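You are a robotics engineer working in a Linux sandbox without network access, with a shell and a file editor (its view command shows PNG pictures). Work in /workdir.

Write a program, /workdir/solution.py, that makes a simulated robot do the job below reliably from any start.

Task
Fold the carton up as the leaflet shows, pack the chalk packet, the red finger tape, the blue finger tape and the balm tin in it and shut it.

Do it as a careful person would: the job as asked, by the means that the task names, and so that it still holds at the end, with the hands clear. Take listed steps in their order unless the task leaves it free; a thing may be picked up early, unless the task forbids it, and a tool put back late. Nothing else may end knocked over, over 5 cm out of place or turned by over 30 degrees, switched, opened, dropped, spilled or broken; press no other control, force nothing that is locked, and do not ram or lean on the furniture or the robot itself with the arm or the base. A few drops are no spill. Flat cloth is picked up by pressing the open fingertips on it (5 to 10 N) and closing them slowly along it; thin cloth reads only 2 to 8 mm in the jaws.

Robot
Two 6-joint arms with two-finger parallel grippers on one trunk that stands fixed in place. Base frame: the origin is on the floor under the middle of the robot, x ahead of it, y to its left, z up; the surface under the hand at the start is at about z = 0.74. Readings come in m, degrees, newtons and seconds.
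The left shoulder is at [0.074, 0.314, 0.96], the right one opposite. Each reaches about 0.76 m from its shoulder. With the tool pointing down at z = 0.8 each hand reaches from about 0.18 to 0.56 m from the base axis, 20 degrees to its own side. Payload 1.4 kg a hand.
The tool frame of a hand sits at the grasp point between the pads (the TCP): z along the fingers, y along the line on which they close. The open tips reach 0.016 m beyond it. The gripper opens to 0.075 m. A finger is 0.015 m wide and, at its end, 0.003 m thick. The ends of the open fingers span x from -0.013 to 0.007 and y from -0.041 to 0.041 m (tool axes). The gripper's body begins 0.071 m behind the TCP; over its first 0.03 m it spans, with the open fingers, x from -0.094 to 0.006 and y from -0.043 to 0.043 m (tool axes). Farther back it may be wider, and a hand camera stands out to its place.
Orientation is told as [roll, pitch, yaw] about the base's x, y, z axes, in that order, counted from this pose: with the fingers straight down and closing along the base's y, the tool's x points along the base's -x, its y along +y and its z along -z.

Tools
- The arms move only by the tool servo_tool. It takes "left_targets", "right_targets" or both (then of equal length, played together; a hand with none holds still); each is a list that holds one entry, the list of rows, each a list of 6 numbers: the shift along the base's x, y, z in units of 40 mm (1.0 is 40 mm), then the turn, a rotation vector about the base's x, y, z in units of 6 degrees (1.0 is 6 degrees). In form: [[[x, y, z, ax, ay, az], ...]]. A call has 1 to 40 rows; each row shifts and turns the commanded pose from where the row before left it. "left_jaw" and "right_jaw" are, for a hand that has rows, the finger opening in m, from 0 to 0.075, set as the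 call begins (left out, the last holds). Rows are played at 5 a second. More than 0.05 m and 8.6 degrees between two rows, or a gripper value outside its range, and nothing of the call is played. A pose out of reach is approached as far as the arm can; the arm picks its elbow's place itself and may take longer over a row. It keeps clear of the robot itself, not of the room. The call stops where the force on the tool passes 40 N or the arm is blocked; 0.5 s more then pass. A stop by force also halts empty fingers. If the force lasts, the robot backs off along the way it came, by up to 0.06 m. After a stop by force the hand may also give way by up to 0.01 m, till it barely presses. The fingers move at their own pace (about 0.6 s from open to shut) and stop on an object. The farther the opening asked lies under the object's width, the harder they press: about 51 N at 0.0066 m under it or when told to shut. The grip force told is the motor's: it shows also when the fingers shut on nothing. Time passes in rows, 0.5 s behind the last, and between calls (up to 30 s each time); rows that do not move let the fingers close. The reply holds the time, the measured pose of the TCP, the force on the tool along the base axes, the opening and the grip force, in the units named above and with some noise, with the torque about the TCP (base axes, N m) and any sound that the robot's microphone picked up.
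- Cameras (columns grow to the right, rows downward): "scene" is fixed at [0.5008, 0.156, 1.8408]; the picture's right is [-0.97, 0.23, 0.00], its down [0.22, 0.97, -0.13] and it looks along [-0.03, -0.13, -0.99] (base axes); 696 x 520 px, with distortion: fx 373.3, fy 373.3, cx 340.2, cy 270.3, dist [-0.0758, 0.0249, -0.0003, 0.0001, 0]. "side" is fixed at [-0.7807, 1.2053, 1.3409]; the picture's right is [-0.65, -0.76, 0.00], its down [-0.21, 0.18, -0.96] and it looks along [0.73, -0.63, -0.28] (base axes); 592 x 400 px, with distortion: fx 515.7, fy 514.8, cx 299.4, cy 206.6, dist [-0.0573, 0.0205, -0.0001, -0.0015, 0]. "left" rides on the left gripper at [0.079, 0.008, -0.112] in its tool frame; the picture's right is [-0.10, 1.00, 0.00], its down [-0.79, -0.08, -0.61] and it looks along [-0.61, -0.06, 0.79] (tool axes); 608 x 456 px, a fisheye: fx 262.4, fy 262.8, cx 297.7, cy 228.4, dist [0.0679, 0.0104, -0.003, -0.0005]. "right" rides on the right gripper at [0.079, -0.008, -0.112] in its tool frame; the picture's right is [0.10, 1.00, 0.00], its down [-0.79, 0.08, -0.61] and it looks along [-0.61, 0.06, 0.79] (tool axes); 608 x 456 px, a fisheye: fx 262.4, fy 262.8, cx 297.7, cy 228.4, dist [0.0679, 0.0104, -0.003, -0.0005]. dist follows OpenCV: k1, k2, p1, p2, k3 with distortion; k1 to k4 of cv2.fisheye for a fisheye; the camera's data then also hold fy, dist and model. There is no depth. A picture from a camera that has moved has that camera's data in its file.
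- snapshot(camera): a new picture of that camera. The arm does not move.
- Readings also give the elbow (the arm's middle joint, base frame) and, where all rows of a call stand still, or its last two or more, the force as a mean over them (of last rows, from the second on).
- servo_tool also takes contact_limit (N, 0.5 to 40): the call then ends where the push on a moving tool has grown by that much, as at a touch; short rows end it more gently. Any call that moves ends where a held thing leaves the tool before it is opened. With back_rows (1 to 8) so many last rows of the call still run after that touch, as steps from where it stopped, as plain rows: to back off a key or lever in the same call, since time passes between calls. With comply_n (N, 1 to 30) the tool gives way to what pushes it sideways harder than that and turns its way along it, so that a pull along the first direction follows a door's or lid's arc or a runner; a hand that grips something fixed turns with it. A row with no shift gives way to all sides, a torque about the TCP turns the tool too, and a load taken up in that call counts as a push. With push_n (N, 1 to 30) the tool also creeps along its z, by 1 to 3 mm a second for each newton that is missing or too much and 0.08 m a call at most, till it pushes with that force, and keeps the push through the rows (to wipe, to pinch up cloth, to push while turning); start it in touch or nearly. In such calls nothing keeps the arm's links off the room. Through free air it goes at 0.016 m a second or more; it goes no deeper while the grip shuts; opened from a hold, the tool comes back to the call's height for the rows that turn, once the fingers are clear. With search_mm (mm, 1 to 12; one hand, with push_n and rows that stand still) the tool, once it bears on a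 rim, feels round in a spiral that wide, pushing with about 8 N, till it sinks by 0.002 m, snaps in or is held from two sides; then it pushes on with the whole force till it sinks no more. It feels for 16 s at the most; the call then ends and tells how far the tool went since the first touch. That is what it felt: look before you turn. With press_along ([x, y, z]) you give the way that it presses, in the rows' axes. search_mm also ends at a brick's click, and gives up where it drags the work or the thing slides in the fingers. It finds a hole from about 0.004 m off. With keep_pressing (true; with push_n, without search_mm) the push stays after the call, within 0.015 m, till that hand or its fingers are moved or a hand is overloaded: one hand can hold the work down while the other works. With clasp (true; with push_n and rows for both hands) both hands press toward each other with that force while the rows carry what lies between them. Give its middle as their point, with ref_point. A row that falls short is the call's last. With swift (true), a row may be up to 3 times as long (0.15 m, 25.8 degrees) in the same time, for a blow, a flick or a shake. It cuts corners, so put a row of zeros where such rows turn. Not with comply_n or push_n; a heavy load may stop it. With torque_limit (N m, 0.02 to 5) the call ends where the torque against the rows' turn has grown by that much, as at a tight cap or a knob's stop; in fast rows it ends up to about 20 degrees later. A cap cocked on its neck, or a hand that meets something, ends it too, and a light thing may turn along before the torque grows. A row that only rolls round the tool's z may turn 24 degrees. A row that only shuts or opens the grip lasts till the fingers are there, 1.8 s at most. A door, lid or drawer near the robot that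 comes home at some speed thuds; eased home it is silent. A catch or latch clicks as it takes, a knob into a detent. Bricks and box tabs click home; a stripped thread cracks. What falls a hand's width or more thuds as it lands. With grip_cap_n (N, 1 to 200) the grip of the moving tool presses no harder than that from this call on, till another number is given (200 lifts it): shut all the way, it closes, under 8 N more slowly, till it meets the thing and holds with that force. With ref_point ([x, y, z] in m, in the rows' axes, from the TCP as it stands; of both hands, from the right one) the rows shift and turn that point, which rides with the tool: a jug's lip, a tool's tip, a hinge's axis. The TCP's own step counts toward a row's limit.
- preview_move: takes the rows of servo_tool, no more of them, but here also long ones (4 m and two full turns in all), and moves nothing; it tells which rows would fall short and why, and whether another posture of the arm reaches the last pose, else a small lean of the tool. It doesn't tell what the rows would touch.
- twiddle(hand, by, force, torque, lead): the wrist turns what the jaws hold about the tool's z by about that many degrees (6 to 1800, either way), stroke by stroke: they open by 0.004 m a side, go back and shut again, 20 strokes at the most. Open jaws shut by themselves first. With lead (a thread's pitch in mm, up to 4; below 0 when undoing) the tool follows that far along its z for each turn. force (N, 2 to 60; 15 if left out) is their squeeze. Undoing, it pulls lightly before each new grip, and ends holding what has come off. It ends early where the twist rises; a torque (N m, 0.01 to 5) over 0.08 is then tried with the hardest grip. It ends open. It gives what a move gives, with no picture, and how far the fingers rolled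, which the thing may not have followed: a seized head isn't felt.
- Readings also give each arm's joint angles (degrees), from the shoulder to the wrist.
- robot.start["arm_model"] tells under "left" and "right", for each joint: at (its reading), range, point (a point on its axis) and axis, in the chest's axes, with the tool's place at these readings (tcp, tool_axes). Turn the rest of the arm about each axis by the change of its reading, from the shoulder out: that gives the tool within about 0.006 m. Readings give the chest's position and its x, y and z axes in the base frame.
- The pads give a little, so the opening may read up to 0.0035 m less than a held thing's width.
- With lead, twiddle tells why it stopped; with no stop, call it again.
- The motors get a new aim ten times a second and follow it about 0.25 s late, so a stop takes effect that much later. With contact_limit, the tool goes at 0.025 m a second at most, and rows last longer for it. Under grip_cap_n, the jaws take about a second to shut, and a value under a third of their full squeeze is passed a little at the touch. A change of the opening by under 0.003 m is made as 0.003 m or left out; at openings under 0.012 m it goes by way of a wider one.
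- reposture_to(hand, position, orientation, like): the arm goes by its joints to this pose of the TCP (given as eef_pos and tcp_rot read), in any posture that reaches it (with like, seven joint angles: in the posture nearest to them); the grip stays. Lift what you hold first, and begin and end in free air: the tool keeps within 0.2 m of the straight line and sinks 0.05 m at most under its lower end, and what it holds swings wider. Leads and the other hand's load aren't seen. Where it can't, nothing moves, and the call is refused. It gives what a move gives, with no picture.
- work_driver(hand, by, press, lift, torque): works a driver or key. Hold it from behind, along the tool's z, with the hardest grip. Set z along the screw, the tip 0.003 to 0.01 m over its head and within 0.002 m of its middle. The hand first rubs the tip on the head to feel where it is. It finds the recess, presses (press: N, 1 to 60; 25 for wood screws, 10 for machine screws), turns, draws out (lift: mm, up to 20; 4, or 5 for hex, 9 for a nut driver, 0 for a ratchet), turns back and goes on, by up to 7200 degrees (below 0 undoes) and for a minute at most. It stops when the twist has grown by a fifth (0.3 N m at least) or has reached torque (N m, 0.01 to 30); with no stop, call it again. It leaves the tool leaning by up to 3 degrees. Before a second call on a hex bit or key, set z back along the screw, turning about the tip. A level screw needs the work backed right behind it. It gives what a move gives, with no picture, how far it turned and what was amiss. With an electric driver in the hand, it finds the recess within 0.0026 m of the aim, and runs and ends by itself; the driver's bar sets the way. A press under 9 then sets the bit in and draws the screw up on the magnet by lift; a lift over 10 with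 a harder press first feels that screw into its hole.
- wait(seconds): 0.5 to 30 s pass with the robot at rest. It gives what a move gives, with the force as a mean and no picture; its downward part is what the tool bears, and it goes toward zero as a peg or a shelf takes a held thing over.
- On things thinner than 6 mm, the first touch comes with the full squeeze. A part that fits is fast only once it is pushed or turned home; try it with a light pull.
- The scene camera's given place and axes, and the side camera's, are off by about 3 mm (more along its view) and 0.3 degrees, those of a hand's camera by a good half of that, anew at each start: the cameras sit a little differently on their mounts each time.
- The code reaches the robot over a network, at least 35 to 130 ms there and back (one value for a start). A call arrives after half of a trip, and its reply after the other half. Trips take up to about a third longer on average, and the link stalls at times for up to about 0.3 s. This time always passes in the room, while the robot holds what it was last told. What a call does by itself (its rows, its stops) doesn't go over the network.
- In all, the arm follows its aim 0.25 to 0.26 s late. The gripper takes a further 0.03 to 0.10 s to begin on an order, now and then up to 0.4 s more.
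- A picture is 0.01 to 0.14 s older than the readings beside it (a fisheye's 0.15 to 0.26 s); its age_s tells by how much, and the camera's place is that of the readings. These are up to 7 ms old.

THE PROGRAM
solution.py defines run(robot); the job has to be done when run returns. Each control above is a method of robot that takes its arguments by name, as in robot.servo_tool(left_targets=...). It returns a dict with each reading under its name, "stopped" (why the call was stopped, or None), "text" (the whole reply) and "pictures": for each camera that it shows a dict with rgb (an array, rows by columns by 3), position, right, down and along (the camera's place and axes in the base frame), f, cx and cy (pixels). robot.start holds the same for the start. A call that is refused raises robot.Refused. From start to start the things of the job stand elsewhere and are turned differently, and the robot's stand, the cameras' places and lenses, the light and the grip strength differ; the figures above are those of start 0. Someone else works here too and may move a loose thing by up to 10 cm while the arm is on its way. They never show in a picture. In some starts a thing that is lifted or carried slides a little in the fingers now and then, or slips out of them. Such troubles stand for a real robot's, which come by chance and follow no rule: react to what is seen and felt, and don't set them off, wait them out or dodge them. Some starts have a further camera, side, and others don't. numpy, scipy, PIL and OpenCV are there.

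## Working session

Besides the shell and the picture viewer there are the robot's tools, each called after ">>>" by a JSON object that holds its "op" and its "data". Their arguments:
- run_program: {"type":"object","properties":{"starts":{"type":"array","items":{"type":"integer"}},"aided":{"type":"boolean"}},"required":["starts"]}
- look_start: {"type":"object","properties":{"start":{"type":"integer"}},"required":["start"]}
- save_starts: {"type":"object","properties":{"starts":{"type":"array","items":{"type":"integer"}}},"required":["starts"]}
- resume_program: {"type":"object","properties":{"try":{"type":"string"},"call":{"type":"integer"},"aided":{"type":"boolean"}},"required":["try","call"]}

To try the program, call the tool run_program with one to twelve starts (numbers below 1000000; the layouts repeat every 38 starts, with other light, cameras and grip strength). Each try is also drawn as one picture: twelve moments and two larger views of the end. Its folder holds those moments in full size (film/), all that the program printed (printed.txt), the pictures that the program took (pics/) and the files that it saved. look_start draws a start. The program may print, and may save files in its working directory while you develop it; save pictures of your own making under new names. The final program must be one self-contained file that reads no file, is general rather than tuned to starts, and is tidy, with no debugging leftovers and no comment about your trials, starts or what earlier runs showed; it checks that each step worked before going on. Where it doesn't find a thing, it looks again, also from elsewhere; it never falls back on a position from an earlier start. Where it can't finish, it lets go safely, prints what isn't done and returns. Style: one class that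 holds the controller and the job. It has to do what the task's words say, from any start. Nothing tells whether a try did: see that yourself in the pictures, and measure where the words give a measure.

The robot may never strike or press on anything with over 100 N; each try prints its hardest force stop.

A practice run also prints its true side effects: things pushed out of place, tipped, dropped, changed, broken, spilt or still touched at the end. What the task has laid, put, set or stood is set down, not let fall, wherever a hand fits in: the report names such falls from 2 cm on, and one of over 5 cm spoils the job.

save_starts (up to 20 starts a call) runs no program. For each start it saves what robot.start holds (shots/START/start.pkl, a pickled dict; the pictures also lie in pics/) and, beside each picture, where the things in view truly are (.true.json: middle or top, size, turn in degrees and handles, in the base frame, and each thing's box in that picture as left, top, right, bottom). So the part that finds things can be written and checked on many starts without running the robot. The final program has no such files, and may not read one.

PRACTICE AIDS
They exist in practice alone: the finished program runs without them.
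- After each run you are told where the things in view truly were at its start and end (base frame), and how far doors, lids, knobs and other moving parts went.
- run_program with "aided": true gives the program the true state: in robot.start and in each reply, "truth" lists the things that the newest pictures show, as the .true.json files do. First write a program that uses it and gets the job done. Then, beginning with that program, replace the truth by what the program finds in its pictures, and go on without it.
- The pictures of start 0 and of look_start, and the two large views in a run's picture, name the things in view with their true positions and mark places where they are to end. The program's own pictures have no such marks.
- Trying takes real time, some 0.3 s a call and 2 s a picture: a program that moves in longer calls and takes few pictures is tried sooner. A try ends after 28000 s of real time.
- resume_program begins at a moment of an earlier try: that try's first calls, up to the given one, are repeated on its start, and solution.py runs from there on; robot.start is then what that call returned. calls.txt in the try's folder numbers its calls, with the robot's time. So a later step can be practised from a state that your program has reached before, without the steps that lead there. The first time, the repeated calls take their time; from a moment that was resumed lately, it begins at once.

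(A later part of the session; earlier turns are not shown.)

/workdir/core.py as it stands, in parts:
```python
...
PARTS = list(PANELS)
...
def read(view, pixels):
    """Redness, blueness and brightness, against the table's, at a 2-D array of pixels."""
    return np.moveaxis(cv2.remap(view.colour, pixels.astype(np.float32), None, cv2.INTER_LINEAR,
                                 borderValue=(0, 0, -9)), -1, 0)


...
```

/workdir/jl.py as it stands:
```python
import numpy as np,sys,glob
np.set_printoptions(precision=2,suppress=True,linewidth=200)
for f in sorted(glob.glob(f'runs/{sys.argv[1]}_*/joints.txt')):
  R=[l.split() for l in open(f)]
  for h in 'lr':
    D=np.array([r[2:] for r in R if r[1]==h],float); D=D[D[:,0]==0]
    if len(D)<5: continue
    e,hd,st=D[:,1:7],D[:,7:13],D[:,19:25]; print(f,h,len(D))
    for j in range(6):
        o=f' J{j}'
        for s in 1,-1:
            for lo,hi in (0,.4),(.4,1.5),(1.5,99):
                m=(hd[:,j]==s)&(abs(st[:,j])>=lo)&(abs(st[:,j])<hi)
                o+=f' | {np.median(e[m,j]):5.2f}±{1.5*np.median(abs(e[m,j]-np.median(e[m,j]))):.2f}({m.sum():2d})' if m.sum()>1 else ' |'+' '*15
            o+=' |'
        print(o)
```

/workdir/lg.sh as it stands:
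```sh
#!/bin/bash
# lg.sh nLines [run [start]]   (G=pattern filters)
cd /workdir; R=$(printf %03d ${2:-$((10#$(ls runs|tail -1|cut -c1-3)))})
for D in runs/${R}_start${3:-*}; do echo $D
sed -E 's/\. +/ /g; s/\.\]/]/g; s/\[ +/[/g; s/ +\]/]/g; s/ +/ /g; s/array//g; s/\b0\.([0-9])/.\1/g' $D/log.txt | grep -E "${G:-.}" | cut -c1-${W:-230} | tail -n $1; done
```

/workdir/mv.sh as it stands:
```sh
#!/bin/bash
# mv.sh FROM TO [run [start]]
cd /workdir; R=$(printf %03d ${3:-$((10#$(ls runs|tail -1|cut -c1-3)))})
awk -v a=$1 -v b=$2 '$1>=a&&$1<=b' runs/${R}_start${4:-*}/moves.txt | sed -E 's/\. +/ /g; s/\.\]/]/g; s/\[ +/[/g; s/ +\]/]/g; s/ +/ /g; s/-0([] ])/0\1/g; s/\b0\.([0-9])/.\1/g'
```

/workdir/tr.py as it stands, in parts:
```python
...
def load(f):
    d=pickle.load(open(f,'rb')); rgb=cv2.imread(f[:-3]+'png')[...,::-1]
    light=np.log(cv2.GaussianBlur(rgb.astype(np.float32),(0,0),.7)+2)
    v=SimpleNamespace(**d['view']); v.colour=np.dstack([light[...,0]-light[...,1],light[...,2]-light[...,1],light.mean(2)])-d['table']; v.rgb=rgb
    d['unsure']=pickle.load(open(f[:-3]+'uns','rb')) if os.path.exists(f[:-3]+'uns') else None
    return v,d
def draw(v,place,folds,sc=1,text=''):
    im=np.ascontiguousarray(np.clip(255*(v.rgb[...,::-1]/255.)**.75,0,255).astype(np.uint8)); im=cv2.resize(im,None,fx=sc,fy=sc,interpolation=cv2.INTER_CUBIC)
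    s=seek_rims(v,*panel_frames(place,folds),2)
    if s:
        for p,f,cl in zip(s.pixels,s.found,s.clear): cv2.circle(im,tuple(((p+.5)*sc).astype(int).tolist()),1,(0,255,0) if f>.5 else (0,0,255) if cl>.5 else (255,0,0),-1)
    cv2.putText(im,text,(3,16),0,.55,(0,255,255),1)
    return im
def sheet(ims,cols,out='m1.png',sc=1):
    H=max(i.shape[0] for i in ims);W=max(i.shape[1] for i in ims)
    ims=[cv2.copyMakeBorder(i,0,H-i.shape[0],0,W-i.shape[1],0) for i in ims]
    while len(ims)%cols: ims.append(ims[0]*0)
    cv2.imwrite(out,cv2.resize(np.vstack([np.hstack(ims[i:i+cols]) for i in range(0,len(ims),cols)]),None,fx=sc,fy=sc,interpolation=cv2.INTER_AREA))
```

>>> {"op": "run_program", "data": {"starts": [0,4,19,12], "aided": true}}

```text
start 0: the program ran to its end; ended at 1375 s after 1183 calls; force stops 0; side effects: none; picture: runs/078_start0/film.png
truly, at the start (base frame, m): carton middle [0.447, 0.143, 0.741], turned -174.0 degrees; chalk packet middle [0.545, 0.517, 0.752], turned -51.0 degrees; carton inside top [0.447, 0.142, 0.743], turned -174.0 degrees; finger tape middle [0.627, 0.326, 0.75], turned 27.0 degrees; finger tape middle [0.407, -0.302, 0.75], turned -177.0 degrees; balm tin middle [0.553, -0.268, 0.75], turned -18.0 degrees; carton right lid wing middle [0.357, -0.077, 0.741], turned to 0.0 degrees (shut 90.0, open 0.0); carton right back ear middle [0.337, 0.027, 0.741], turned to 0.0 degrees (shut 90.0, open 0.0); carton lid middle [0.467, -0.063, 0.741], turned to 0.0 degrees (shut 90.0, open 0.0); carton lid flap middle [0.477, -0.159, 0.741], turned to 0.0 degrees (shut 90.0, open 0.0); carton back wall middle [0.458, 0.038, 0.741], turned to -0.0 degrees (shut 90.0, open 0.0); carton right side middle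 [0.327, 0.132, 0.741], turned to 0.0 degrees (shut 90.0, open 0.0); carton left lid wing middle [0.578, -0.055, 0.741], turned to 0.0 degrees (shut 90.0, open 0.0); carton left back ear middle [0.578, 0.05, 0.741], turned to 0.0 degrees (shut 90.0, open 0.0); carton inner wall middle [0.432, 0.304, 0.741], turned to 0.0 degrees (shut 90.0, open 0.0); carton right front ear middle [0.316, 0.239, 0.741], turned to -0.0 degrees (shut 90.0, open 0.0)
truly, at the end (base frame, m): carton middle [0.363, 0.02, 0.741], turned -179.0 degrees; chalk packet middle [0.545, 0.517, 0.752], turned -51.0 degrees; carton inside top [0.363, 0.018, 0.743], turned -179.0 degrees; finger tape middle [0.627, 0.326, 0.75], turned 27.0 degrees; finger tape middle [0.412, -0.381, 0.75], turned 171.0 degrees; balm tin middle [0.55, -0.35, 0.75], turned -27.0 degrees; carton lid flap middle [0.369, -0.284, 0.742], turned to 0.0 degrees (shut 90.0, open 0.0); carton right lid wing middle [0.257, -0.193, 0.742], turned to 0.1 degrees (shut 90.0, open 0.0); carton lid middle [0.367, -0.187, 0.742], turned to -0.0 degrees (shut 90.0, open 0.0); carton inner wall middle [0.36, 0.148, 0.781], turned to 65.0 degrees (shut 90.0, open 0.0); carton wall top middle [0.36, 0.152, 0.756], turned to 26.3 degrees (shut 90.0, open 0.0); carton front wall middle [0.36, 0.126, 0.748], turned to 14.4 degrees (shut 90.0, open 0.0); carton right front ear middle [0.293, 0.098, 0.767], turned to 88.4 degrees (shut 90.0, open 0.0); carton left lid wing middle [0.478, -0.188, 0.742], turned to 0.1 degrees (shut 90.0, open 0.0); carton right back ear middle [0.295, -0.061, 0.767], turned to 86.0 degrees (shut 90.0, open 0.0); carton back wall middle [0.365, -0.086, 0.742], turned to 0.0 degrees (shut 90.0, open 0.0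)
truly, parts that move: carton right lid wing turns from 90 (shut) to 0 (open) degrees: 0 at the start, 0 to 0.1 on the way, 0.1 at the end; carton right back ear turns from 90 (shut) to 0 (open) degrees: 0 at the start, -34.4 to 165.6 on the way, 86 at the end; carton lid turns from 90 (shut) to 0 (open) degrees: 0 at the start, 0 to 0.2 on the way, -0 at the end; carton lid flap turns from 90 (shut) to 0 (open) degrees: 0 at the start, 0 to 0 on the way, 0 at the end; carton back wall turns from 90 (shut) to 0 (open) degrees: -0 at the start, -0 to 2.8 on the way, 0 at the end; carton right side turns from 90 (shut) to 0 (open) degrees: 0 at the start, 0 to 148.2 on the way, 88.7 at the end; carton left lid wing turns from 90 (shut) to 0 (open) degrees: 0 at the start, 0 to 0.1 on the way, 0.1 at the end; carton left back ear turns from 90 (shut) to 0 (open) degrees: 0 at the start, -18.1 to 165.2 on the way, 90.2 at the end
Trying again: the right hand cannot get over the blank
Trying again: the right hand cannot get over the blank
Trying again: stopped in row 9 (left hand): the arm was blocked (hand on something outside); the commanded pose is now the measured one
Trying again: stopped in row 9 (left hand): the arm was blocked (hand on something outside); the commanded pose is now the measured one
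Trying again: stopped in row 9 (left hand): the arm was blocked (hand on something outside); the commanded pose is now the measured one
Gave up, as the inner wall's tabs do not click in. Not done: folding the front wall up and rolling it in; creasing the lid's wings and flap; folding the back wall up; packing; shutting the lid

start 4: the program ran to its end; ended at 250 s after 253 calls; force stops 0; side effects: none; picture: runs/078_start4/film.png
truly, at the start (base frame, m): carton middle [0.32, 0.058, 0.741], turned -21.0 degrees; chalk packet middle [0.251, 0.404, 0.752], turned 102.0 degrees; carton inside top [0.321, 0.059, 0.743], turned -21.0 degrees; finger tape middle [0.37, 0.428, 0.75], turned -145.0 degrees; finger tape middle [0.35, -0.219, 0.75], turned 111.0 degrees; balm tin middle [0.452, -0.323, 0.75], turned 29.0 degrees; carton wall top middle [0.271, -0.067, 0.741], turned to -0.0 degrees (shut 90.0, open 0.0); carton front wall middle [0.282, -0.041, 0.741], turned to -0.0 degrees (shut 90.0, open 0.0); carton inner wall middle [0.261, -0.093, 0.741], turned to 0.0 degrees (shut 90.0, open 0.0); carton right front ear middle [0.394, -0.087, 0.741], turned to -0.0 degrees (shut 90.0, open 0.0); carton right side middle [0.433, 0.013, 0.741], turned to 0.0 degrees (shut 90.0, open 0.0); carton left lid wing middle [0.294, 0.294, 0.741], turned to 0.0 degrees (shut 90.0, open 0.0); carton lid middle [0.396, 0.251, 0.741], turned to 0.0 degrees (shut 90.0, open 0.0); carton left back ear middle [0.246, 0.2, 0.741], turned to 0.0 degrees (shut 90.0, open 0.0); carton back wall middle [0.359, 0.156, 0.741], turned to -0.0 degrees (shut 90.0, open 0.0); carton left front ear middle [0.168, 0.002, 0.741], turned to -0.0 degrees (shut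 90.0, open 0.0)
truly, at the end (base frame, m): carton middle [0.32, 0.058, 0.741], turned -21.0 degrees; chalk packet middle [0.251, 0.404, 0.752], turned 102.0 degrees; carton inside top [0.321, 0.059, 0.743], turned -21.0 degrees; finger tape middle [0.37, 0.428, 0.75], turned -145.0 degrees; finger tape middle [0.35, -0.219, 0.75], turned 111.0 degrees; balm tin middle [0.452, -0.323, 0.75], turned 29.0 degrees; carton left lid wing middle [0.294, 0.294, 0.741], turned to 0.0 degrees (shut 90.0, open 0.0); carton lid flap middle [0.431, 0.34, 0.741], turned to 0.0 degrees (shut 90.0, open 0.0); carton lid middle [0.396, 0.251, 0.741], turned to 0.0 degrees (shut 90.0, open 0.0); carton left back ear middle [0.246, 0.2, 0.741], turned to 0.0 degrees (shut 90.0, open 0.0); carton back wall middle [0.359, 0.156, 0.741], turned to -0.0 degrees (shut 90.0, open 0.0); carton right lid wing middle [0.5, 0.213, 0.741], turned to 0.0 degrees (shut 90.0, open 0.0); carton inner wall middle [0.261, -0.093, 0.741], turned to 0.0 degrees (shut 90.0, open 0.0); carton left side middle [0.207, 0.102, 0.741], turned to 0.0 degrees (shut 90.0, open 0.0); carton wall top middle [0.271, -0.067, 0.741], turned to -0.0 degrees (shut 90.0, open 0.0); carton right front ear middle [0.394, -0.087, 0.741], turned to -0.0 degrees (shut 90.0, open 0.0)
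truly, parts that move: carton wall top turns from 90 (shut) to 0 (open) degrees: -0 at the start, -0 to -0 on the way, -0 at the end; carton front wall turns from 90 (shut) to 0 (open) degrees: -0 at the start, -0 to -0 on the way, -0 at the end; carton inner wall turns from 90 (shut) to 0 (open) degrees: 0 at the start, 0 to 0 on the way, 0 at the end; carton right front ear turns from 90 (shut) to 0 (open) degrees: -0 at the start, -0 to -0 on the way, -0 at the end; carton right side turns from 90 (shut) to 0 (open) degrees: 0 at the start, 0 to 0 on the way, 0 at the end; carton left lid wing turns from 90 (shut) to 0 (open) degrees: 0 at the start, 0 to 0 on the way, 0 at the end; carton lid turns from 90 (shut) to 0 (open) degrees: 0 at the start, 0 to 0 on the way, 0 at the end; carton left back ear turns from 90 (shut) to 0 (open) degrees: 0 at the start, 0 to 0 on the way, 0 at the end
Trying again: the left hand cannot reach the work
Trying again: the left hand cannot reach the work
Trying again: the left hand cannot reach the work
Trying again: the left hand cannot reach the work
Trying again: the left hand cannot reach the work
Gave up, as the chalk packet cannot be moved out of the way. Not done: making room; folding the sides up; folding the ears in; folding the front wall up and rolling it in; creasing the lid's wings and flap; folding the back wall up; packing; shutting the lid

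start 19: the program ran to its end; ended at 145 s after 149 calls; force stops 0; side effects: none; picture: runs/078_start19/film.png
truly, at the start (base frame, m): carton middle [0.522, 0.134, 0.741], turned 148.0 degrees; chalk packet middle [0.736, 0.405, 0.752], turned -78.0 degrees; carton inside top [0.521, 0.133, 0.743], turned 148.0 degrees; finger tape middle [0.445, 0.372, 0.75], turned -85.0 degrees; finger tape middle [0.502, -0.229, 0.75], turned -83.0 degrees; balm tin middle [0.742, -0.264, 0.75], turned 109.0 degrees; carton right lid wing middle [0.316, 0.016, 0.741], turned to 0.0 degrees (shut 90.0, open 0.0); carton right side middle [0.42, 0.199, 0.741], turned to 0.0 degrees (shut 90.0, open 0.0); carton right back ear middle [0.363, 0.109, 0.741], turned to 0.0 degrees (shut 90.0, open 0.0); carton lid flap middle [0.36, -0.123, 0.741], turned to 0.0 degrees (shut 90.0, open 0.0); carton lid middle [0.411, -0.041, 0.741], turned to -0.0 degrees (shut 90.0, open 0.0); carton right front ear middle [0.477, 0.29, 0.741], turned to -0.0 degrees (shut 90.0, open 0.0); carton back wall middle [0.465, 0.044, 0.741], turned to -0.0 degrees (shut 90.0, open 0.0); carton front wall middle [0.579, 0.224, 0.741], turned to -0.0 degrees (shut 90.0, open 0.0); carton left lid wing middle [0.504, -0.103, 0.741], turned to 0.0 degrees (shut 90.0, open 0.0); carton wall top middle [0.594, 0.248, 0.741], turned to -0.0 degrees (shut 90.0, open 0.0)
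truly, at the end (base frame, m): carton middle [0.522, 0.134, 0.741], turned 148.0 degrees; chalk packet middle [0.736, 0.405, 0.752], turned -78.0 degrees; carton inside top [0.521, 0.133, 0.743], turned 148.0 degrees; finger tape middle [0.445, 0.372, 0.75], turned -85.0 degrees; finger tape middle [0.502, -0.229, 0.75], turned -83.0 degrees; balm tin middle [0.742, -0.264, 0.75], turned 109.0 degrees; carton right side middle [0.42, 0.199, 0.741], turned to 0.0 degrees (shut 90.0, open 0.0); carton right front ear middle [0.477, 0.29, 0.741], turned to -0.0 degrees (shut 90.0, open 0.0); carton lid flap middle [0.36, -0.123, 0.741], turned to 0.0 degrees (shut 90.0, open 0.0); carton right back ear middle [0.363, 0.109, 0.741], turned to 0.0 degrees (shut 90.0, open 0.0); carton front wall middle [0.579, 0.224, 0.741], turned to -0.0 degrees (shut 90.0, open 0.0); carton left lid wing middle [0.504, -0.103, 0.741], turned to 0.0 degrees (shut 90.0, open 0.0); carton wall top middle [0.594, 0.248, 0.741], turned to -0.0 degrees (shut 90.0, open 0.0); carton lid middle [0.411, -0.041, 0.741], turned to -0.0 degrees (shut 90.0, open 0.0); carton inner wall middle [0.608, 0.271, 0.741], turned to -0.0 degrees (shut 90.0, open 0.0); carton right lid wing middle [0.316, 0.016, 0.741], turned to 0.0 degrees (shut 90.0, open 0.0)
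truly, parts that move: carton right lid wing turns from 90 (shut) to 0 (open) degrees: 0 at the start, 0 to 0 on the way, 0 at the end; carton right side turns from 90 (shut) to 0 (open) degrees: 0 at the start, 0 to 0 on the way, 0 at the end; carton right back ear turns from 90 (shut) to 0 (open) degrees: 0 at the start, 0 to 0 on the way, 0 at the end; carton lid flap turns from 90 (shut) to 0 (open) degrees: 0 at the start, 0 to 0 on the way, 0 at the end; carton lid turns from 90 (shut) to 0 (open) degrees: -0 at the start, -0 to -0 on the way, -0 at the end; carton right front ear turns from 90 (shut) to 0 (open) degrees: -0 at the start, -0 to -0 on the way, -0 at the end; carton back wall turns from 90 (shut) to 0 (open) degrees: -0 at the start, -0 to -0 on the way, -0 at the end; carton front wall turns from 90 (shut) to 0 (open) degrees: -0 at the start, -0 to -0 on the way, -0 at the end
Trying again: the right hand cannot get over the blank
Trying again: the right hand cannot get over the blank
Trying again: the right hand cannot get over the blank
Gave up, as the cameras do not agree on where the carton is. Not done: finding the carton and the things; making room; folding the sides up; folding the ears in; folding the front wall up and rolling it in; creasing the lid's wings and flap; folding the back wall up; packing; shutting the lid

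start 12: the program ran to its end; ended at 31 s after 25 calls; force stops 0; side effects: none; picture: runs/078_start12/film.png
truly, at the start (base frame, m): carton middle [0.467, -0.074, 0.741], turned -180.0 degrees; chalk packet middle [0.639, 0.327, 0.752], turned 112.0 degrees; carton inside top [0.467, -0.076, 0.743], turned -180.0 degrees; finger tape middle [0.451, 0.277, 0.75], turned -55.0 degrees; finger tape middle [0.547, -0.457, 0.75], turned -54.0 degrees; balm tin middle [0.687, -0.338, 0.75], turned -24.0 degrees; carton right back ear middle [0.346, -0.18, 0.741], turned to 0.0 degrees (shut 90.0, open 0.0); carton right lid wing middle [0.356, -0.285, 0.741], turned to 0.0 degrees (shut 90.0, open 0.0); carton back wall middle [0.467, -0.18, 0.741], turned to -0.0 degrees (shut 90.0, open 0.0); carton lid middle [0.467, -0.281, 0.741], turned to 0.0 degrees (shut 90.0, open 0.0); carton right side middle [0.346, -0.074, 0.741], turned to 0.0 degrees (shut 90.0, open 0.0); carton right front ear middle [0.346, 0.033, 0.741], turned to -0.0 degrees (shut 90.0, open 0.0); carton lid flap middle [0.467, -0.378, 0.741], turned to 0.0 degrees (shut 90.0, open 0.0); carton left lid wing middle [0.578, -0.284, 0.741], turned to 0.0 degrees (shut 90.0, open 0.0); carton left back ear middle [0.588, -0.18, 0.741], turned to 0.0 degrees (shut 90.0, open 0.0); carton wall top middle [0.467, 0.06, 0.741], turned to -0.0 degrees (shut 90.0, open 0.0)
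truly, at the end (base frame, m): carton middle [0.467, -0.074, 0.741], turned -180.0 degrees; chalk packet middle [0.639, 0.327, 0.752], turned 112.0 degrees; carton inside top [0.467, -0.076, 0.743], turned -180.0 degrees; finger tape middle [0.451, 0.277, 0.75], turned -55.0 degrees; finger tape middle [0.547, -0.457, 0.75], turned -54.0 degrees; balm tin middle [0.687, -0.338, 0.75], turned -24.0 degrees; carton right lid wing middle [0.356, -0.285, 0.741], turned to 0.0 degrees (shut 90.0, open 0.0); carton right back ear middle [0.346, -0.18, 0.741], turned to 0.0 degrees (shut 90.0, open 0.0); carton lid flap middle [0.467, -0.378, 0.741], turned to 0.0 degrees (shut 90.0, open 0.0); carton lid middle [0.467, -0.281, 0.741], turned to 0.0 degrees (shut 90.0, open 0.0); carton back wall middle [0.467, -0.18, 0.741], turned to -0.0 degrees (shut 90.0, open 0.0); carton right side middle [0.346, -0.074, 0.741], turned to 0.0 degrees (shut 90.0, open 0.0); carton left lid wing middle [0.578, -0.284, 0.741], turned to 0.0 degrees (shut 90.0, open 0.0); carton inner wall middle [0.467, 0.087, 0.741], turned to -0.0 degrees (shut 90.0, open 0.0); carton right front ear middle [0.346, 0.033, 0.741], turned to -0.0 degrees (shut 90.0, open 0.0); carton wall top middle [0.467, 0.06, 0.741], turned to -0.0 degrees (shut 90.0, open 0.0)
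truly, parts that move: carton right back ear turns from 90 (shut) to 0 (open) degrees: 0 at the start, 0 to 0 on the way, 0 at the end; carton right lid wing turns from 90 (shut) to 0 (open) degrees: 0 at the start, 0 to 0 on the way, 0 at the end; carton back wall turns from 90 (shut) to 0 (open) degrees: -0 at the start, -0 to -0 on the way, -0 at the end; carton lid turns from 90 (shut) to 0 (open) degrees: 0 at the start, 0 to 0 on the way, 0 at the end; carton right side turns from 90 (shut) to 0 (open) degrees: 0 at the start, 0 to 0 on the way, 0 at the end; carton right front ear turns from 90 (shut) to 0 (open) degrees: -0 at the start, -0 to -0 on the way, -0 at the end; carton lid flap turns from 90 (shut) to 0 (open) degrees: 0 at the start, 0 to 0 on the way, 0 at the end; carton left lid wing turns from 90 (shut) to 0 (open) degrees: 0 at the start, 0 to 0 on the way, 0 at the end
Trying again: the left hand cannot get over the blank
Trying again: the left hand cannot get over the blank
Trying again: the left hand cannot get over the blank
Gave up, as the cameras do not agree on where the carton is. Not done: finding the carton and the things; making room; folding the sides up; folding the ears in; folding the front wall up and rolling it in; creasing the lid's wings and flap; folding the back wall up; packing; shutting the lid
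```

```bash
cd /workdir; G='!!|EXC|####|truth|calib|survey|foot' W=200 ./lg.sh 45
```

```text
runs/078_start0
8 survey [.446 .135 185.863] off [-1.056 -7.559] edge .240 wall -.510 {'red ': ([.62, .32, 0]), 'chal': ([.54, .51, 310]), 'blue': ([.41, -.31, 0]), 'balm': ([.56, -.28, 0])}
8 foot .600 bench [.4 .055 180] [.4 .055 180]
128 calibrated left True [.5 .7 .4 .5 .7 .9] [.2 .1 .3 -.4 1.8 -.3] [-2.5 -12.9 -1.6 .5 -.1 -3.1]
135 !! FAULT Fault('the right hand cannot get over the blank') [('learn', 868), ('calibrate', 1636), ('calibrate', 844), ('viewpoint', 828)] 
149 survey [.446 .136 185.894] off [-1.082 -7.409] edge .240 wall -.510 {'red ': ([.62, .32, 0]), 'chal': ([.54, .51, 310]), 'blue': ([.41, -.31, 0]), 'balm': ([.56, -.28, 0])}
149 foot .600 bench [.4 .055 180] [.4 .055 180]
154 !! FAULT Fault('the right hand cannot get over the blank') [('learn', 868), ('calibrate', 1636), ('calibrate', 844), ('viewpoint', 828)] 
166 survey [.446 .136 185.876] off [-1.078 -7.203] edge .240 wall -.510 {'red ': ([.62, .32, 0]), 'chal': ([.54, .51, 310]), 'blue': ([.41, -.31, 0]), 'balm': ([.56, -.28, 0])}
166 foot .600 bench [.4 .055 180] [.4 .055 180]
301 calibrated right True [.5 .8 .4 .6 .7 .7] [.3 -.8 1 3.4 0 -2.4] [19.9 -8.8 -1.4 .7 -.4 -1.3]
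303 #### make_room t=304 real=214
351 #### bring t=352 real=247
399 #### fold_side -1 t=408 real=290
559 #### bring t=612 real=476
609 #### fold_side 1 t=668 real=521
711 #### fold_ear right 1 t=801 real=634
759 #### fold_ear right -1 t=857 real=685
801 #### fold_ear left 1 t=904 real=735
849 #### fold_ear left -1 t=960 real=785
889 #### fold_front t=1002 real=824
912 !! STOP stopped in row 9 (left hand): the arm was blocked (hand on something outside); the commanded pose is now the measured one
912 !! FAULT Fault('stopped in row 9 (left hand): the arm was blocked (hand on something outside); the commanded pose is now the measured one') [('act', 1187), ('f', 1659), ('start_fold', 1032), ('mov
950 !! STOP stopped in row 9 (left hand): the arm was blocked (hand on something outside); the commanded pose is now the measured one
950 !! FAULT Fault('stopped in row 9 (left hand): the arm was blocked (hand on something outside); the commanded pose is now the measured one') [('act', 1187), ('f', 1659), ('start_fold', 1032), ('mov
990 !! STOP stopped in row 9 (left hand): the arm was blocked (hand on something outside); the commanded pose is now the measured one
990 !! FAULT Fault('stopped in row 9 (left hand): the arm was blocked (hand on something outside); the commanded pose is now the measured one') [('act', 1187), ('f', 1659), ('start_fold', 1032), ('mov
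1078 !! STOP stopped in row 6 (left hand): the held thing left the tool; the commanded pose is now the measured one
1182 #### end t=1375 real=1177
1183 truth {'rs': 89, 'rw': 0, 'rfe': 88, 'rbe': 86, 'f': 0, 'l': 0, 'fw': 14, 'bw': 0, 'wt': 26, 'iw': 65, 'lfe': 88, 'lbe': 90, 'ls': 86, 'lw': 0}
runs/078_start12
8 survey [.471 -.08 180.119] off [3.681 -6.492] edge .300 wall -.605 {'red ': ([.45, .27, 0]), 'chal': ([.64, .32, 112]), 'blue': ([.55, -.46, 0]), 'balm': ([.69, -.34, 0])}
8 foot .720 bench [.4 .055 180] [.4 .055 180]
8 !! FAULT Fault('the left hand cannot get over the blank') [('learn', 868), ('calibrate', 1636), ('calibrate', 844), ('viewpoint', 828)] 
16 survey [.471 -.081 180.115] off [3.695 -6.512] edge .300 wall -.605 {'red ': ([.45, .27, 0]), 'chal': ([.64, .32, 112]), 'blue': ([.55, -.46, 0]), 'balm': ([.69, -.34, 0])}
16 foot .720 bench [.4 .055 180] [.4 .055 180]
16 !! FAULT Fault('the left hand cannot get over the blank') [('learn', 868), ('calibrate', 1636), ('calibrate', 844), ('viewpoint', 828)] 
24 survey [.471 -.081 180.125] off [3.697 -6.516] edge .300 wall -.605 {'red ': ([.45, .27, 0]), 'chal': ([.64, .32, 114]), 'blue': ([.55, -.46, 0]), 'balm': ([.69, -.34, 0])}
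24 foot .720 bench [.4 .055 180] [.4 .055 180]
24 !! FAULT Fault('the left hand cannot get over the blank') [('learn', 868), ('calibrate', 1636), ('calibrate', 844), ('viewpoint', 828)] 
24 #### end t=28 real=26
25 truth {'rs': 0, 'rbe': 0, 'rfe': 0, 'rw': 0, 'bw': 0, 'iw': 0, 'wt': 0, 'fw': 0, 'l': 0, 'ls': 0, 'f': 0, 'lw': 0, 'lbe': 0}
runs/078_start19
8 survey [.527 .132 147.869] off [5.036 -1.577] edge .350 wall -.505 {'red ': ([.45, .37, 0]), 'chal': ([.74, .4 , 282]), 'blue': ([.51, -.23, 0]), 'balm': ([.75, -.27, 0])}
8 foot .760 bench [.435 .055 180] [.435 .055 180]
128 calibrated left True [.7 .7 .6 .7 .8 .9] [-.3 -.1 .7 .8 -.5 6.5] [9.8 .8 -3 -.3 0 -1.4]
130 !! FAULT Fault('the right hand cannot get over the blank') [('learn', 868), ('calibrate', 1636), ('calibrate', 844), ('viewpoint', 828)] 
140 survey [.527 .132 147.876] off [5.002 -1.615] edge .350 wall -.505 {'red ': ([.45, .37, 0]), 'chal': ([.74, .4 , 282]), 'blue': ([.51, -.23, 0]), 'balm': ([.75, -.27, 0])}
140 foot .760 bench [.435 .055 180] [.435 .055 180]
140 !! FAULT Fault('the right hand cannot get over the blank') [('learn', 868), ('calibrate', 1636), ('calibrate', 844), ('viewpoint', 828)] 
148 survey [.527 .132 147.879] off [5.041 -1.599] edge .350 wall -.505 {'red ': ([.45, .37, 0]), 'chal': ([.74, .4 , 282]), 'blue': ([.51, -.23, 0]), 'balm': ([.75, -.27, 0])}
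148 foot .760 bench [.435 .055 180] [.435 .055 180]
148 !! FAULT Fault('the right hand cannot get over the blank') [('learn', 868), ('calibrate', 1636), ('calibrate', 844), ('viewpoint', 828)] 
148 #### end t=143 real=102
149 truth {'f': 0, 'rbe': 0, 'rw': 0, 'rs': 0, 'l': 0, 'bw': 0, 'lw': 0, 'rfe': 0, 'lbe': 0, 'fw': 0, 'wt': 0, 'iw': 0, 'ls': 0, 'lfe': 0}
runs/078_start4
8 survey [.315 .053 338.636] off [-4.601 -4.792] edge .160 wall -.555 {'chal': ([.25, .4 , 102]), 'blue': ([.35, -.22, 0]), 'balm': ([.45, -.33, 0])}
8 foot .535 bench [.39 -.055 0] [.38 -.055 0]
128 calibrated left True [.5 .7 .7 .9 .7 .8] [.3 -.3 -0 -.4 2.5 -2.2] [-7.2 -9.8 -3.8 -1.7 -.2 1]
250 calibrated right True [.5 .7 .5 .6 .9 .7] [.1 1.7 -.1 2.3 -.7 -2.5] [7.9 -3.9 -.8 .6 1.2 -1.1]
252 #### make_room t=249 real=176
252 !! FAULT Fault('the left hand cannot reach the work') [('<lambda>', 1367), ('f', 1659), ('set_aside', 1470), ('close_look', 1417), ('choose', 499)] 
252 !! FAULT Fault('the left hand cannot reach the work') [('<lambda>', 1367), ('f', 1659), ('set_aside', 1470), ('close_look', 1417), ('choose', 499)] 
252 !! FAULT Fault('the left hand cannot reach the work') [('<lambda>', 1367), ('f', 1659), ('set_aside', 1470), ('close_look', 1417), ('choose', 499)] 
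252 !! FAULT Fault('the left hand cannot reach the work') [('<lambda>', 1367), ('f', 1659), ('set_aside', 1470), ('close_look', 1417), ('choose', 499)] 
252 !! FAULT Fault('the left hand cannot reach the work') [('<lambda>', 1367), ('f', 1659), ('set_aside', 1470), ('close_look', 1417), ('choose', 499)] 
252 #### end t=249 real=177
253 truth {'iw': 0, 'bw': 0, 'wt': 0, 'lbe': 0, 'ls': 0, 'fw': 0, 'rfe': 0, 'l': 0, 'lw': 0, 'lfe': 0, 'f': 0, 'rw': 0, 'rbe': 0, 'rs': 0}
```

```bash
cd /workdir && awk '$1>=303' runs/078_start0/log.txt | sed -E 's/\. +/ /g; s/\.\]/]/g; s/\[ +/[/g; s/ +\]/]/g; s/ +/ /g; s/\b0\.([0-9])/.\1/g' | grep -v FAULT | cut -c1-150; ./mv.sh 893 916 78 0; python3 jl.py 078 | head -14
```

```text
303 #### make_room t=304 real=214
303 > set_aside blue finger tape
308 item blue .87 [.409 -.31 0] e=[3 -1] z=.75 tilt=0
310 > carry blue finger tape
327 > set_aside balm tin
332 item balm .84 [.553 -.277 0] e=[2 -1] z=.75 tilt=0
334 > carry balm tin
351 #### bring t=352 real=247
355 le [.447 .134] 185.7 q=182,.73 e=[1.3 -1.4 -.3]
377 le [.405 .069] 180.0 q=193,.68 e=[1 .3 1]
399 le [.402 .058] 179.4 q=179,.67 e=[1.1 .4 .4]
399 #### fold_side -1 t=408 real=290
403 le [.403 .057] 179.3 q=187,.71 e=[1.8 -.4 .3] ls=62/0
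409 > swing left 61.711 150.0 9.0 15.0
435 le [.404 .058] 179.5 q=135,.77 e=[3.2 .3 .5] ls=0/0 lfe=-1/0 lbe=-14/0
439 > start_fold left .0 12.0
462 le [.402 .059] 179.6 q=178,.80 e=[1.8 .1 .6] ls=10/12 lfe=-2/0 lbe=-20/0
462 > start_fold left 10.056 13.0
487 le [.381 .055] 183.9 q=185,.75 e=[1.4 0 .9] ls=20/25 lfe=-6/0 lbe=-50/0
493 > swing left 20.424 150.0 9.0 15.0
529 le [.379 .053] 184.2 q=103,.74 e=[1.2 -1.7 .2] ls=83/82 lfe=-2/-1 lbe=0/-1
529 > swing left 75.0 150.0 11.551 15.0
559 le [.378 .053] 184.1 q=92,.74 e=[1.5 -1.3 .1] ls=86/85 lfe=-7/-7 lbe=-6/-7
559 #### bring t=612 real=476
563 le [.378 .053] 184.1 q=130,.64 e=[.9 -1.3 .1]
587 le [.397 .055] 182.5 q=151,.75 e=[.3 -.9 .5]
609 le [.4 .056] 181.2 q=177,.65 e=[1.6 .4 .2]
609 #### fold_side 1 t=668 real=521
613 le [.399 .054] 181.0 q=203,.71 e=[1.3 -1.4 -0] rs=0/0
615 > start_fold left .0 11.0
641 le [.395 .057] 181.3 q=181,.72 e=[.4 -.1 .3] rs=56/20
647 > swing left 56.394 150.0 9.0 15.0
673 le [.396 .057] 181.3 q=161,.64 e=[.7 -.1 .3] rs=30/20 rfe=-6/0 rbe=-5/0
673 > swing left 29.813 150.0 9.0 15.0
709 le [.397 .056] 181.1 q=220,.79 e=[.7 -.4 1.1] rs=90/88 rfe=-17/-17 rbe=-18/-17
711 #### fold_ear right 1 t=801 real=634
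717 ri [.395 .057] 181.0 q=211,.79 e=[-.6 .3 1] rbe=-18/-17
723 > start_ear right -17.501
739 ri [.395 .056] 180.8 q=199,.76 e=[-.7 -.4 .8] rbe=50/51
739 > squeeze_ear right 49.884 .014
759 ri [.397 .054] 180.6 q=193,.74 e=[1.6 -2.6 .6] rbe=85/86
759 #### fold_ear right -1 t=857 real=685
763 ri [.396 .055] 180.7 q=165,.76 e=[.6 -1.4 .7] lbe=-8/-7
763 > start_ear right -7.596
779 ri [.395 .057] 180.6 q=179,.79 e=[-.2 .7 .6] lbe=51/52
779 > squeeze_ear right 51.067 .014
799 ri [.398 .055] 180.3 q=184,.80 e=[2.7 -.8 .3] lbe=90/91
801 #### fold_ear left 1 t=904 real=735
807 le [.395 .053] 180.1 q=215,.69 e=[.3 -2.3 .1] rfe=-18/-17
813 > start_ear left -18.049
829 le [.396 .054] 180.3 q=226,.72 e=[.9 -1.9 .3] rfe=46/46
829 > squeeze_ear left 45.752 .014
849 le [.397 .056] 180.4 q=225,.70 e=[2.1 -.2 .4] rfe=89/89
849 #### fold_ear left -1 t=960 real=785
853 le [.396 .055] 180.4 q=212,.72 e=[1.5 -.4 .4] lfe=-8/-7
853 > start_ear left -7.585
869 le [.396 .054] 180.2 q=197,.66 e=[.9 -1.8 .2] lfe=47/48 lbe=85/90
869 > squeeze_ear left 47.097 .014
889 le [.397 .056] 180.5 q=208,.69 e=[2.1 .3 .5] lfe=89/88 lbe=85/90
889 #### fold_front t=1002 real=824
893 le [.395 .055] 180.3 q=255,.68 e=[0 -1 .3]
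893 > start_fold left .0 11.0
912 !! STOP stopped in row 9 (left hand): the arm was blocked (hand on something outside); the commanded pose is now the measured one
927 le [.398 .052] 180.0 q=291,.69 e=[2.7 -3.4 0] iw=12/-1
933 > start_fold left 12.06 12.0
950 !! STOP stopped in row 9 (left hand): the arm was blocked (hand on something outside); the commanded pose is now the measured one
965 le [.397 .054] 180.0 q=287,.79 e=[3.4 -1.5 -0] wt=0/9 iw=10/1
971 > start_fold left 9.607 13.0
990 !! STOP stopped in row 9 (left hand): the arm was blocked (hand on something outside); the commanded pose is now the measured one
1005 le [.397 .054] 179.9 q=273,.77 e=[3 -1.6 -.1] wt=0/11 iw=29/19
1011 > lift_front
1025 le [.396 .053] 180.0 q=220,.57 e=[2.6 -3.1 -0] fw=47/46 wt=0/12 iw=30/19 ls=87/80 lfe=77/88
1025 > roll_front
1062 le [.398 .059] 180.2 q=166,.58 e=[4.2 2.7 .2] fw=55/53 wt=70/30 iw=104/42 rs=84/89 lfe=77/88
1062 > roll_front
1078 !! STOP stopped in row 6 (left hand): the held thing left the tool; the commanded pose is now the measured one
1098 le [.397 .059] 180.2 q=164,.59 e=[3.5 3.2 .2] fw=56/53 wt=70/32 iw=104/70 lfe=77/88
1098 > roll_front
1131 le [.398 .057] 180.2 q=240,.75 e=[3.8 1.6 .2] fw=19/25 wt=70/32 iw=103/77 lfe=77/88
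1131 > lift_front
1145 le [.395 .055] 179.9 q=201,.59 e=[1.5 -.8 -.1] fw=0/13 wt=70/27 iw=104/67 lfe=77/88
1145 > lift_front
1159 le [.396 .055] 179.9 q=199,.57 e=[1.8 -.9 -.1] fw=0/13 wt=70/26 iw=105/65 rbe=92/86 ls=91/86
1159 > lift_front
1173 le [.396 .053] 179.8 q=161,.60 e=[1.9 -2.3 -.2] fw=31/13 wt=72/26 iw=106/65 rbe=92/86
1182 #### end t=1375 real=1177
1183 truth {'rs': 89, 'rw': 0, 'rfe': 88, 'rbe': 86, 'f': 0, 'l': 0, 'fw': 14, 'bw': 0, 'wt': 26, 'iw': 65, 'lfe': 88, 'lbe': 90, 'ls': 86, 'lw': 0}
896 l [4 -115 82] err [-3.9 1.2 1] dr [0 0 0] F [0 0 0] w 74.8 g .0
898 l [6 -116 11] err [-5.7 2.1 1.5] dr [0 0 0] F [0 0 -1] w 74.8 g .0
900 l [5 -143 3] err [-5.5 2.8 1.4] dr [0 1 0] F [0 0 -13] w 74.8 g .1
902 l [7 -122 3] err [-7.4 2.5 .6] dr [0 1 0] F [-1 0 -27] w 74.5 g .0
903 l [7 -121 4] err [-7 1.6 1.1] dr [0 1 0] F [-1 0 -27] w 69.5 g 9.6
904 l [6 -120 3] err [-6.3 .4 .6] dr [0 1 0] F [0 0 -27] w 64.7 g 10.2
905 l [7 -121 4] err [-7 .9 1.3] dr [0 1 0] F [-1 0 -27] w 61.5 g 16.0
906 l [7 -120 4] err [-6.8 .8 .7] dr [0 1 0] F [-1 0 -27] w 61.5 g 11.0
908 l [4 -121 7] err [2.6 -1 4.3] dr [-1 0 0] F [0 -3 -29] w 60.7 g 9.4
910 l [6 -120 7] err [.9 -1.5 4.2] dr [-1 0 -1] F [0 -3 -27] w 59.6 g 7.8
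913 l [18 -149 30] err [-3.3 16.9 16.7] dr [3 1 1] F [1 -3 -1] w 73.9 g .0
915 l [13 -134 144] err [1.3 2.6 -7] dr [0 0 0] F [0 -2 4] w 74.5 g .1
runs/078_start0/joints.txt l 173
 J0 |  0.08±0.14(23) |  0.17±0.14(13) |  0.06±0.13(24) | | -0.03±0.17(21) | -0.12±0.11(26) | -0.09±0.11(29) |
 J1 |  0.18±0.42( 7) |  0.25±0.30(33) |  0.24±0.29(52) | | -0.17±0.44( 9) | -0.06±0.41(31) |  0.03±0.36(33) |
 J2 | -0.36±0.29(12) | -0.32±0.33(38) | -0.12±0.38(29) | | -0.10±0.41( 4) | -0.23±0.42(26) | -0.19±0.38(59) |
 J3 | -0.52±0.28( 6) | -0.24±0.16(15) | -0.02±0.47(66) | | -0.35±0.26( 9) | -0.18±0.09( 8) | -0.29±0.51(56) |
 J4 | -0.25±0.35(41) | -0.02±0.09(19) |  0.22±0.23(20) | |  0.03±0.27(31) | -0.11±0.10(10) | -0.29±0.26(31) |
 J5 |  0.03±0.20(26) |  0.13±0.14(11) |  0.51±0.31(33) | |  0.12±0.20(16) | -0.13±0.24(13) | -0.43±0.29(46) |
runs/078_start0/joints.txt r 132
 J0 | -0.12±0.13(26) | -0.03±0.14(12) | -0.06±0.15(19) | | -0.09±0.11(14) | -0.19±0.06( 8) | -0.17±0.29(26) |
 J1 |  0.27±0.32(10) |  0.43±0.45(25) |  0.30±0.27(38) | |  0.42±0.08( 4) |  0.13±0.49(25) | -0.01±0.30(29) |
 J2 | -0.96±0.53(13) | -0.95±0.54(19) | -0.34±0.38(24) | | -0.78±0.47( 6) | -0.88±0.66(21) | -0.60±0.54(48) |
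 J3 | -0.05±0.43( 9) | -0.13±0.36(16) |  0.26±0.39(44) | |  0.98±0.30( 8) |  0.31±0.20(10) |  0.22±0.37(39) |
 J4 | -0.39±0.30(21) | -0.20±0.07(13) |  0.06±0.26(15) | |  0.02±0.23(15) | -0.07±0.11( 5) | -0.56±0.23(12) |
 J5 | -0.28±0.07(17) | -0.06±0.26( 5) |  0.26±0.29(28) | |  0.03±0.11(20) | -0.15±0.09( 3) | -0.56±0.29(31) |
```

```bash
cd /workdir && cat > t1.py <<'E'
from tr import *
ims=[]
for k in sys.argv[2:]:
    f=glob.glob(f'runs/{sys.argv[1]}/p{int(k):04d}*.pkl')[0]; v,d=load(f)
    ims.append(draw(v,d['place']if 0 else np.r_[d['place']],{**d['folds'],**{k:x for k,x in d['ang'].items() if k in PARTS}},text=f[-11:-4]))
sheet(ims,min(3,len(ims)),sc=.8 if len(ims)>2 else 1)
E
cp t1.py pv.py; python3 pv.py 078_start0 403 641 927 1005 1025 1062; ./mv.sh 1025 1060 78 0
```

```text
1027 l [1 -122 112] err [-1.3 .2 -2.1] dr [0 0 0] F [0 0 1] w 75.0 g .0
1029 l [1 -161 140] err [-.9 1.1 -1.1] dr [1 0 0] F [0 0 1] w 44.9 g .1
1031 l [1 -160 119] err [-.8 .4 -.9] dr [0 0 0] F [0 0 0] w 44.9 g .1
1033 l [1 -150 68] err [-1.2 0 .1] dr [0 0 0] F [0 0 0] w 44.9 g .1
1035 l [0 -73 72] err [-.2 -5.5 2.1] dr [-1 0 -1] F [0 -3 0] w 44.7 g .0
1037 l [-1 -62 67] err [1 -10.1 -.8] dr [-1 0 -1] F [0 -4 -5] w 44.7 g .0
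1039 l [-2 -58 60] err [2.2 -9 -3.5] dr [-1 0 -1] F [0 -2 -9] w 45.1 g 1.0
1041 l [-3 -58 60] err [3.3 -7.5 1.4] dr [-1 -1 -1] F [0 2 -13] w 45.8 g 3.9
1043 l [-3 -57 57] err [2.8 -7.6 .9] dr [-2 -1 -1] F [0 2 -14] w 26.5 g 3.5
1045 l [-4 -57 58] err [3.6 -2 13.8] dr [-2 0 0] F [0 -3 -20] w 26.2 g 2.5
1047 l [-3 -57 58] err [3.4 -1.1 21.8] dr [-3 1 0] F [0 -4 -24] w 26.0 g 1.1
1049 l [-3 -56 58] err [3.5 -1 32.2] dr [-2 0 0] F [0 -4 -27] w 25.8 g 1.2
1051 l [-3 -69 55] err [2.6 -9 35.4] dr [-4 0 0] F [0 -1 -25] w 19.9 g 20.1
1053 l [-3 -74 55] err [2.8 -4.2 38.6] dr [-2 0 0] F [1 -2 -24] w 12.0 g 20.7
1054 l [-3 -74 55] err [2.8 -4.2 38.6] dr [-2 0 0] F [1 -2 -24] w 12.0 g 19.7
1055 l [-3 -78 52] err [2.8 -.4 36.3] dr [0 0 0] F [1 -2 -23] w 29.8 g .2
1056 l [-3 -78 56] err [2.9 .2 40.4] dr [0 0 0] F [0 -2 -25] w 60.1 g .1
1058 l [2 -77 98] err [-1.5 -1.3 -2.3] dr [1 0 0] F [1 0 2] w 60.1 g .2
1060 l [4 -121 88] err [-3.9 .7 -2] dr [0 1 0] F [1 0 0] w 75.0 g .0
```

View /workdir/m1.png

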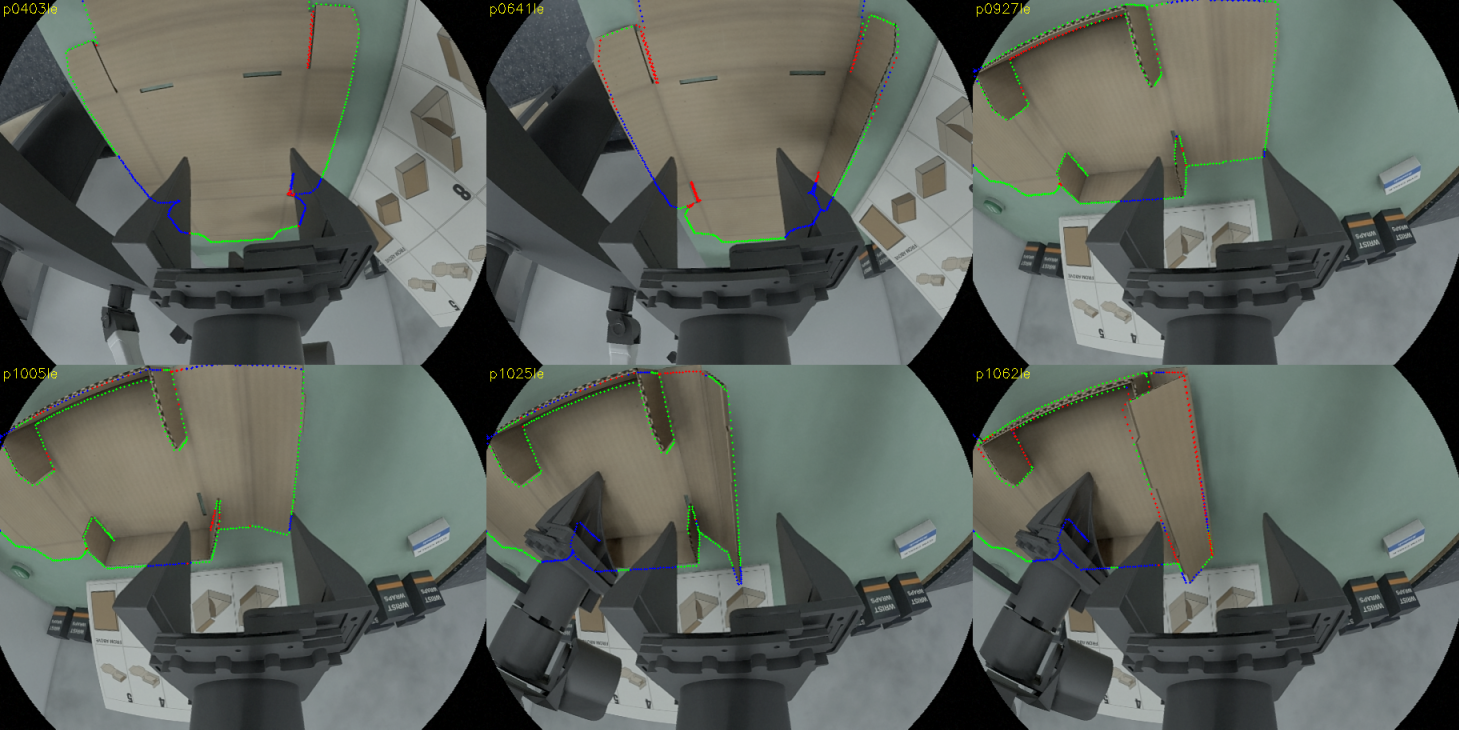

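```bash
cd /workdir && python3 - <<'E'
import re
t=open('runs/078_start0/texts.txt').read()
for m in re.finditer(r'^(\d+) (\w+) time: ([\d.]+).*?left_joint angles: (\[.*?\]).*?right_joint angles: (\[.*?\])',t,re.S|re.M):
    k=int(m[1])
    if 437<=k<=445 or k in(462,487) or 10<=k<=24 or 518<=k<=528: print(k,m[2],m[3],m[4],m[5])
E
awk '$1>=437&&$1<=445' runs/078_start0/joints.txt
```

```text
11 servo_tool 14.4 [23.2, 31.2, 0.0, 69.7, 59.7, 82.1, 45.6] [-8.0, 2.0, 0.0, 110.5, 67.1, 90.7, -8.3]
12 wait 15.5 [23.3, 31.2, 0.0, 69.6, 59.7, 82.2, 46.0] [-8.0, 2.0, 0.0, 110.5, 67.1, 90.7, -8.3]
16 servo_tool 20.9 [25.5, 24.7, 0.0, 78.9, 63.3, 84.3, -78.2] [-8.1, 2.0, 0.0, 110.4, 67.1, 90.7, -8.3]
17 wait 21.9 [25.5, 24.7, 0.0, 78.9, 63.3, 84.3, -78.8] [-8.1, 2.0, 0.0, 110.4, 67.1, 90.7, -8.3]
21 servo_tool 27.0 [22.0, 35.2, 0.0, 64.4, 70.6, 82.3, 29.1] [-8.1, 2.1, 0.0, 110.3, 67.1, 90.7, -8.4]
22 wait 28.1 [22.0, 35.1, 0.0, 64.4, 70.6, 82.3, 29.8] [-8.1, 2.1, 0.0, 110.3, 67.1, 90.7, -8.4]
437 servo_tool 457.5 [24.8, 35.6, 0.0, 88.3, 51.2, 74.3, -64.7] [29.7, 39.1, 0.0, 95.0, 26.4, 64.1, 37.1]
439 servo_tool 461.2 [24.8, 35.6, 0.0, 88.3, 51.2, 74.3, -64.6] [-7.0, 0.2, 0.0, 123.4, 53.2, 89.9, -4.3]
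442 servo_tool 463.4 [24.4, 63.9, 0.0, 44.8, 68.6, 76.2, -65.5] [-7.2, 0.2, 0.0, 123.5, 53.3, 90.1, -5.0]
444 servo_tool 465.5 [24.4, 67.3, 0.0, 48.3, 62.2, 76.3, -65.7] [-7.2, 0.2, 0.0, 123.6, 53.3, 90.1, -5.0]
518 servo_tool 551.3 [27.0, 45.3, 0.0, 84.9, 48.6, 71.2, -59.5] [30.8, 46.6, 0.0, 101.0, 16.3, 63.9, 33.1]
520 servo_tool 552.3 [27.5, 44.3, 0.0, 88.1, 46.2, 71.2, -59.3] [30.8, 46.6, 0.0, 101.0, 16.3, 63.9, 33.1]
522 servo_tool 554.2 [28.0, 43.2, 0.0, 90.7, 43.3, 72.0, -58.6] [30.8, 46.6, 0.0, 101.0, 16.3, 63.8, 33.1]
523 wait 569.8 [28.1, 43.2, 0.0, 90.9, 43.1, 72.2, -58.4] [30.8, 46.6, 0.0, 101.0, 16.3, 63.8, 33.1]
525 servo_tool 573.2 [25.6, 47.1, 0.0, 69.0, 63.5, 71.3, -60.7] [30.8, 46.6, 0.0, 101.0, 16.3, 63.7, 33.1]
527 servo_tool 574.9 [26.4, 29.8, 0.0, 97.0, 47.4, 74.9, -58.4] [30.8, 46.6, 0.0, 101.0, 16.3, 63.7, 33.1]
528 wait 576.0 [26.4, 29.7, 0.0, 97.1, 46.6, 75.0, -58.3] [30.8, 46.6, 0.0, 101.0, 16.3, 63.7, 33.1]
437 r 0 -0.12 -0.38 -0.01 -0.27 0.17 -0.3 0.8 -1.0 -1.0 1.0 -1.0 0.8 30.0 39.0 95.0 26.0 64.0 37.0 -0.01 -1.94 -1.08 3.01 -0.0 -0.01
439 r 0 -0.41 0.65 -0.57 -0.22 -0.16 -0.37 -1.0 -1.0 1.0 1.0 1.0 -1.0 -7.0 1.0 123.0 53.0 90.0 -5.0 -4.51 -2.13 0.74 1.31 2.51 -4.56
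442 l 0 -0.19 1.06 -1.44 0.83 -0.24 -0.19 -1.0 1.0 -1.0 1.0 1.0 -1.0 24.0 65.0 43.0 69.0 76.0 -66.0 -0.11 9.45 -15.9 7.29 0.46 -0.22
444 l 0 -0.16 0.25 0.0 -0.3 -0.35 0.0 -0.8 1.0 1.0 -1.0 1.0 -0.8 24.0 68.0 48.0 62.0 76.0 -66.0 0.01 0.83 0.9 -1.73 0.0 0.01
```

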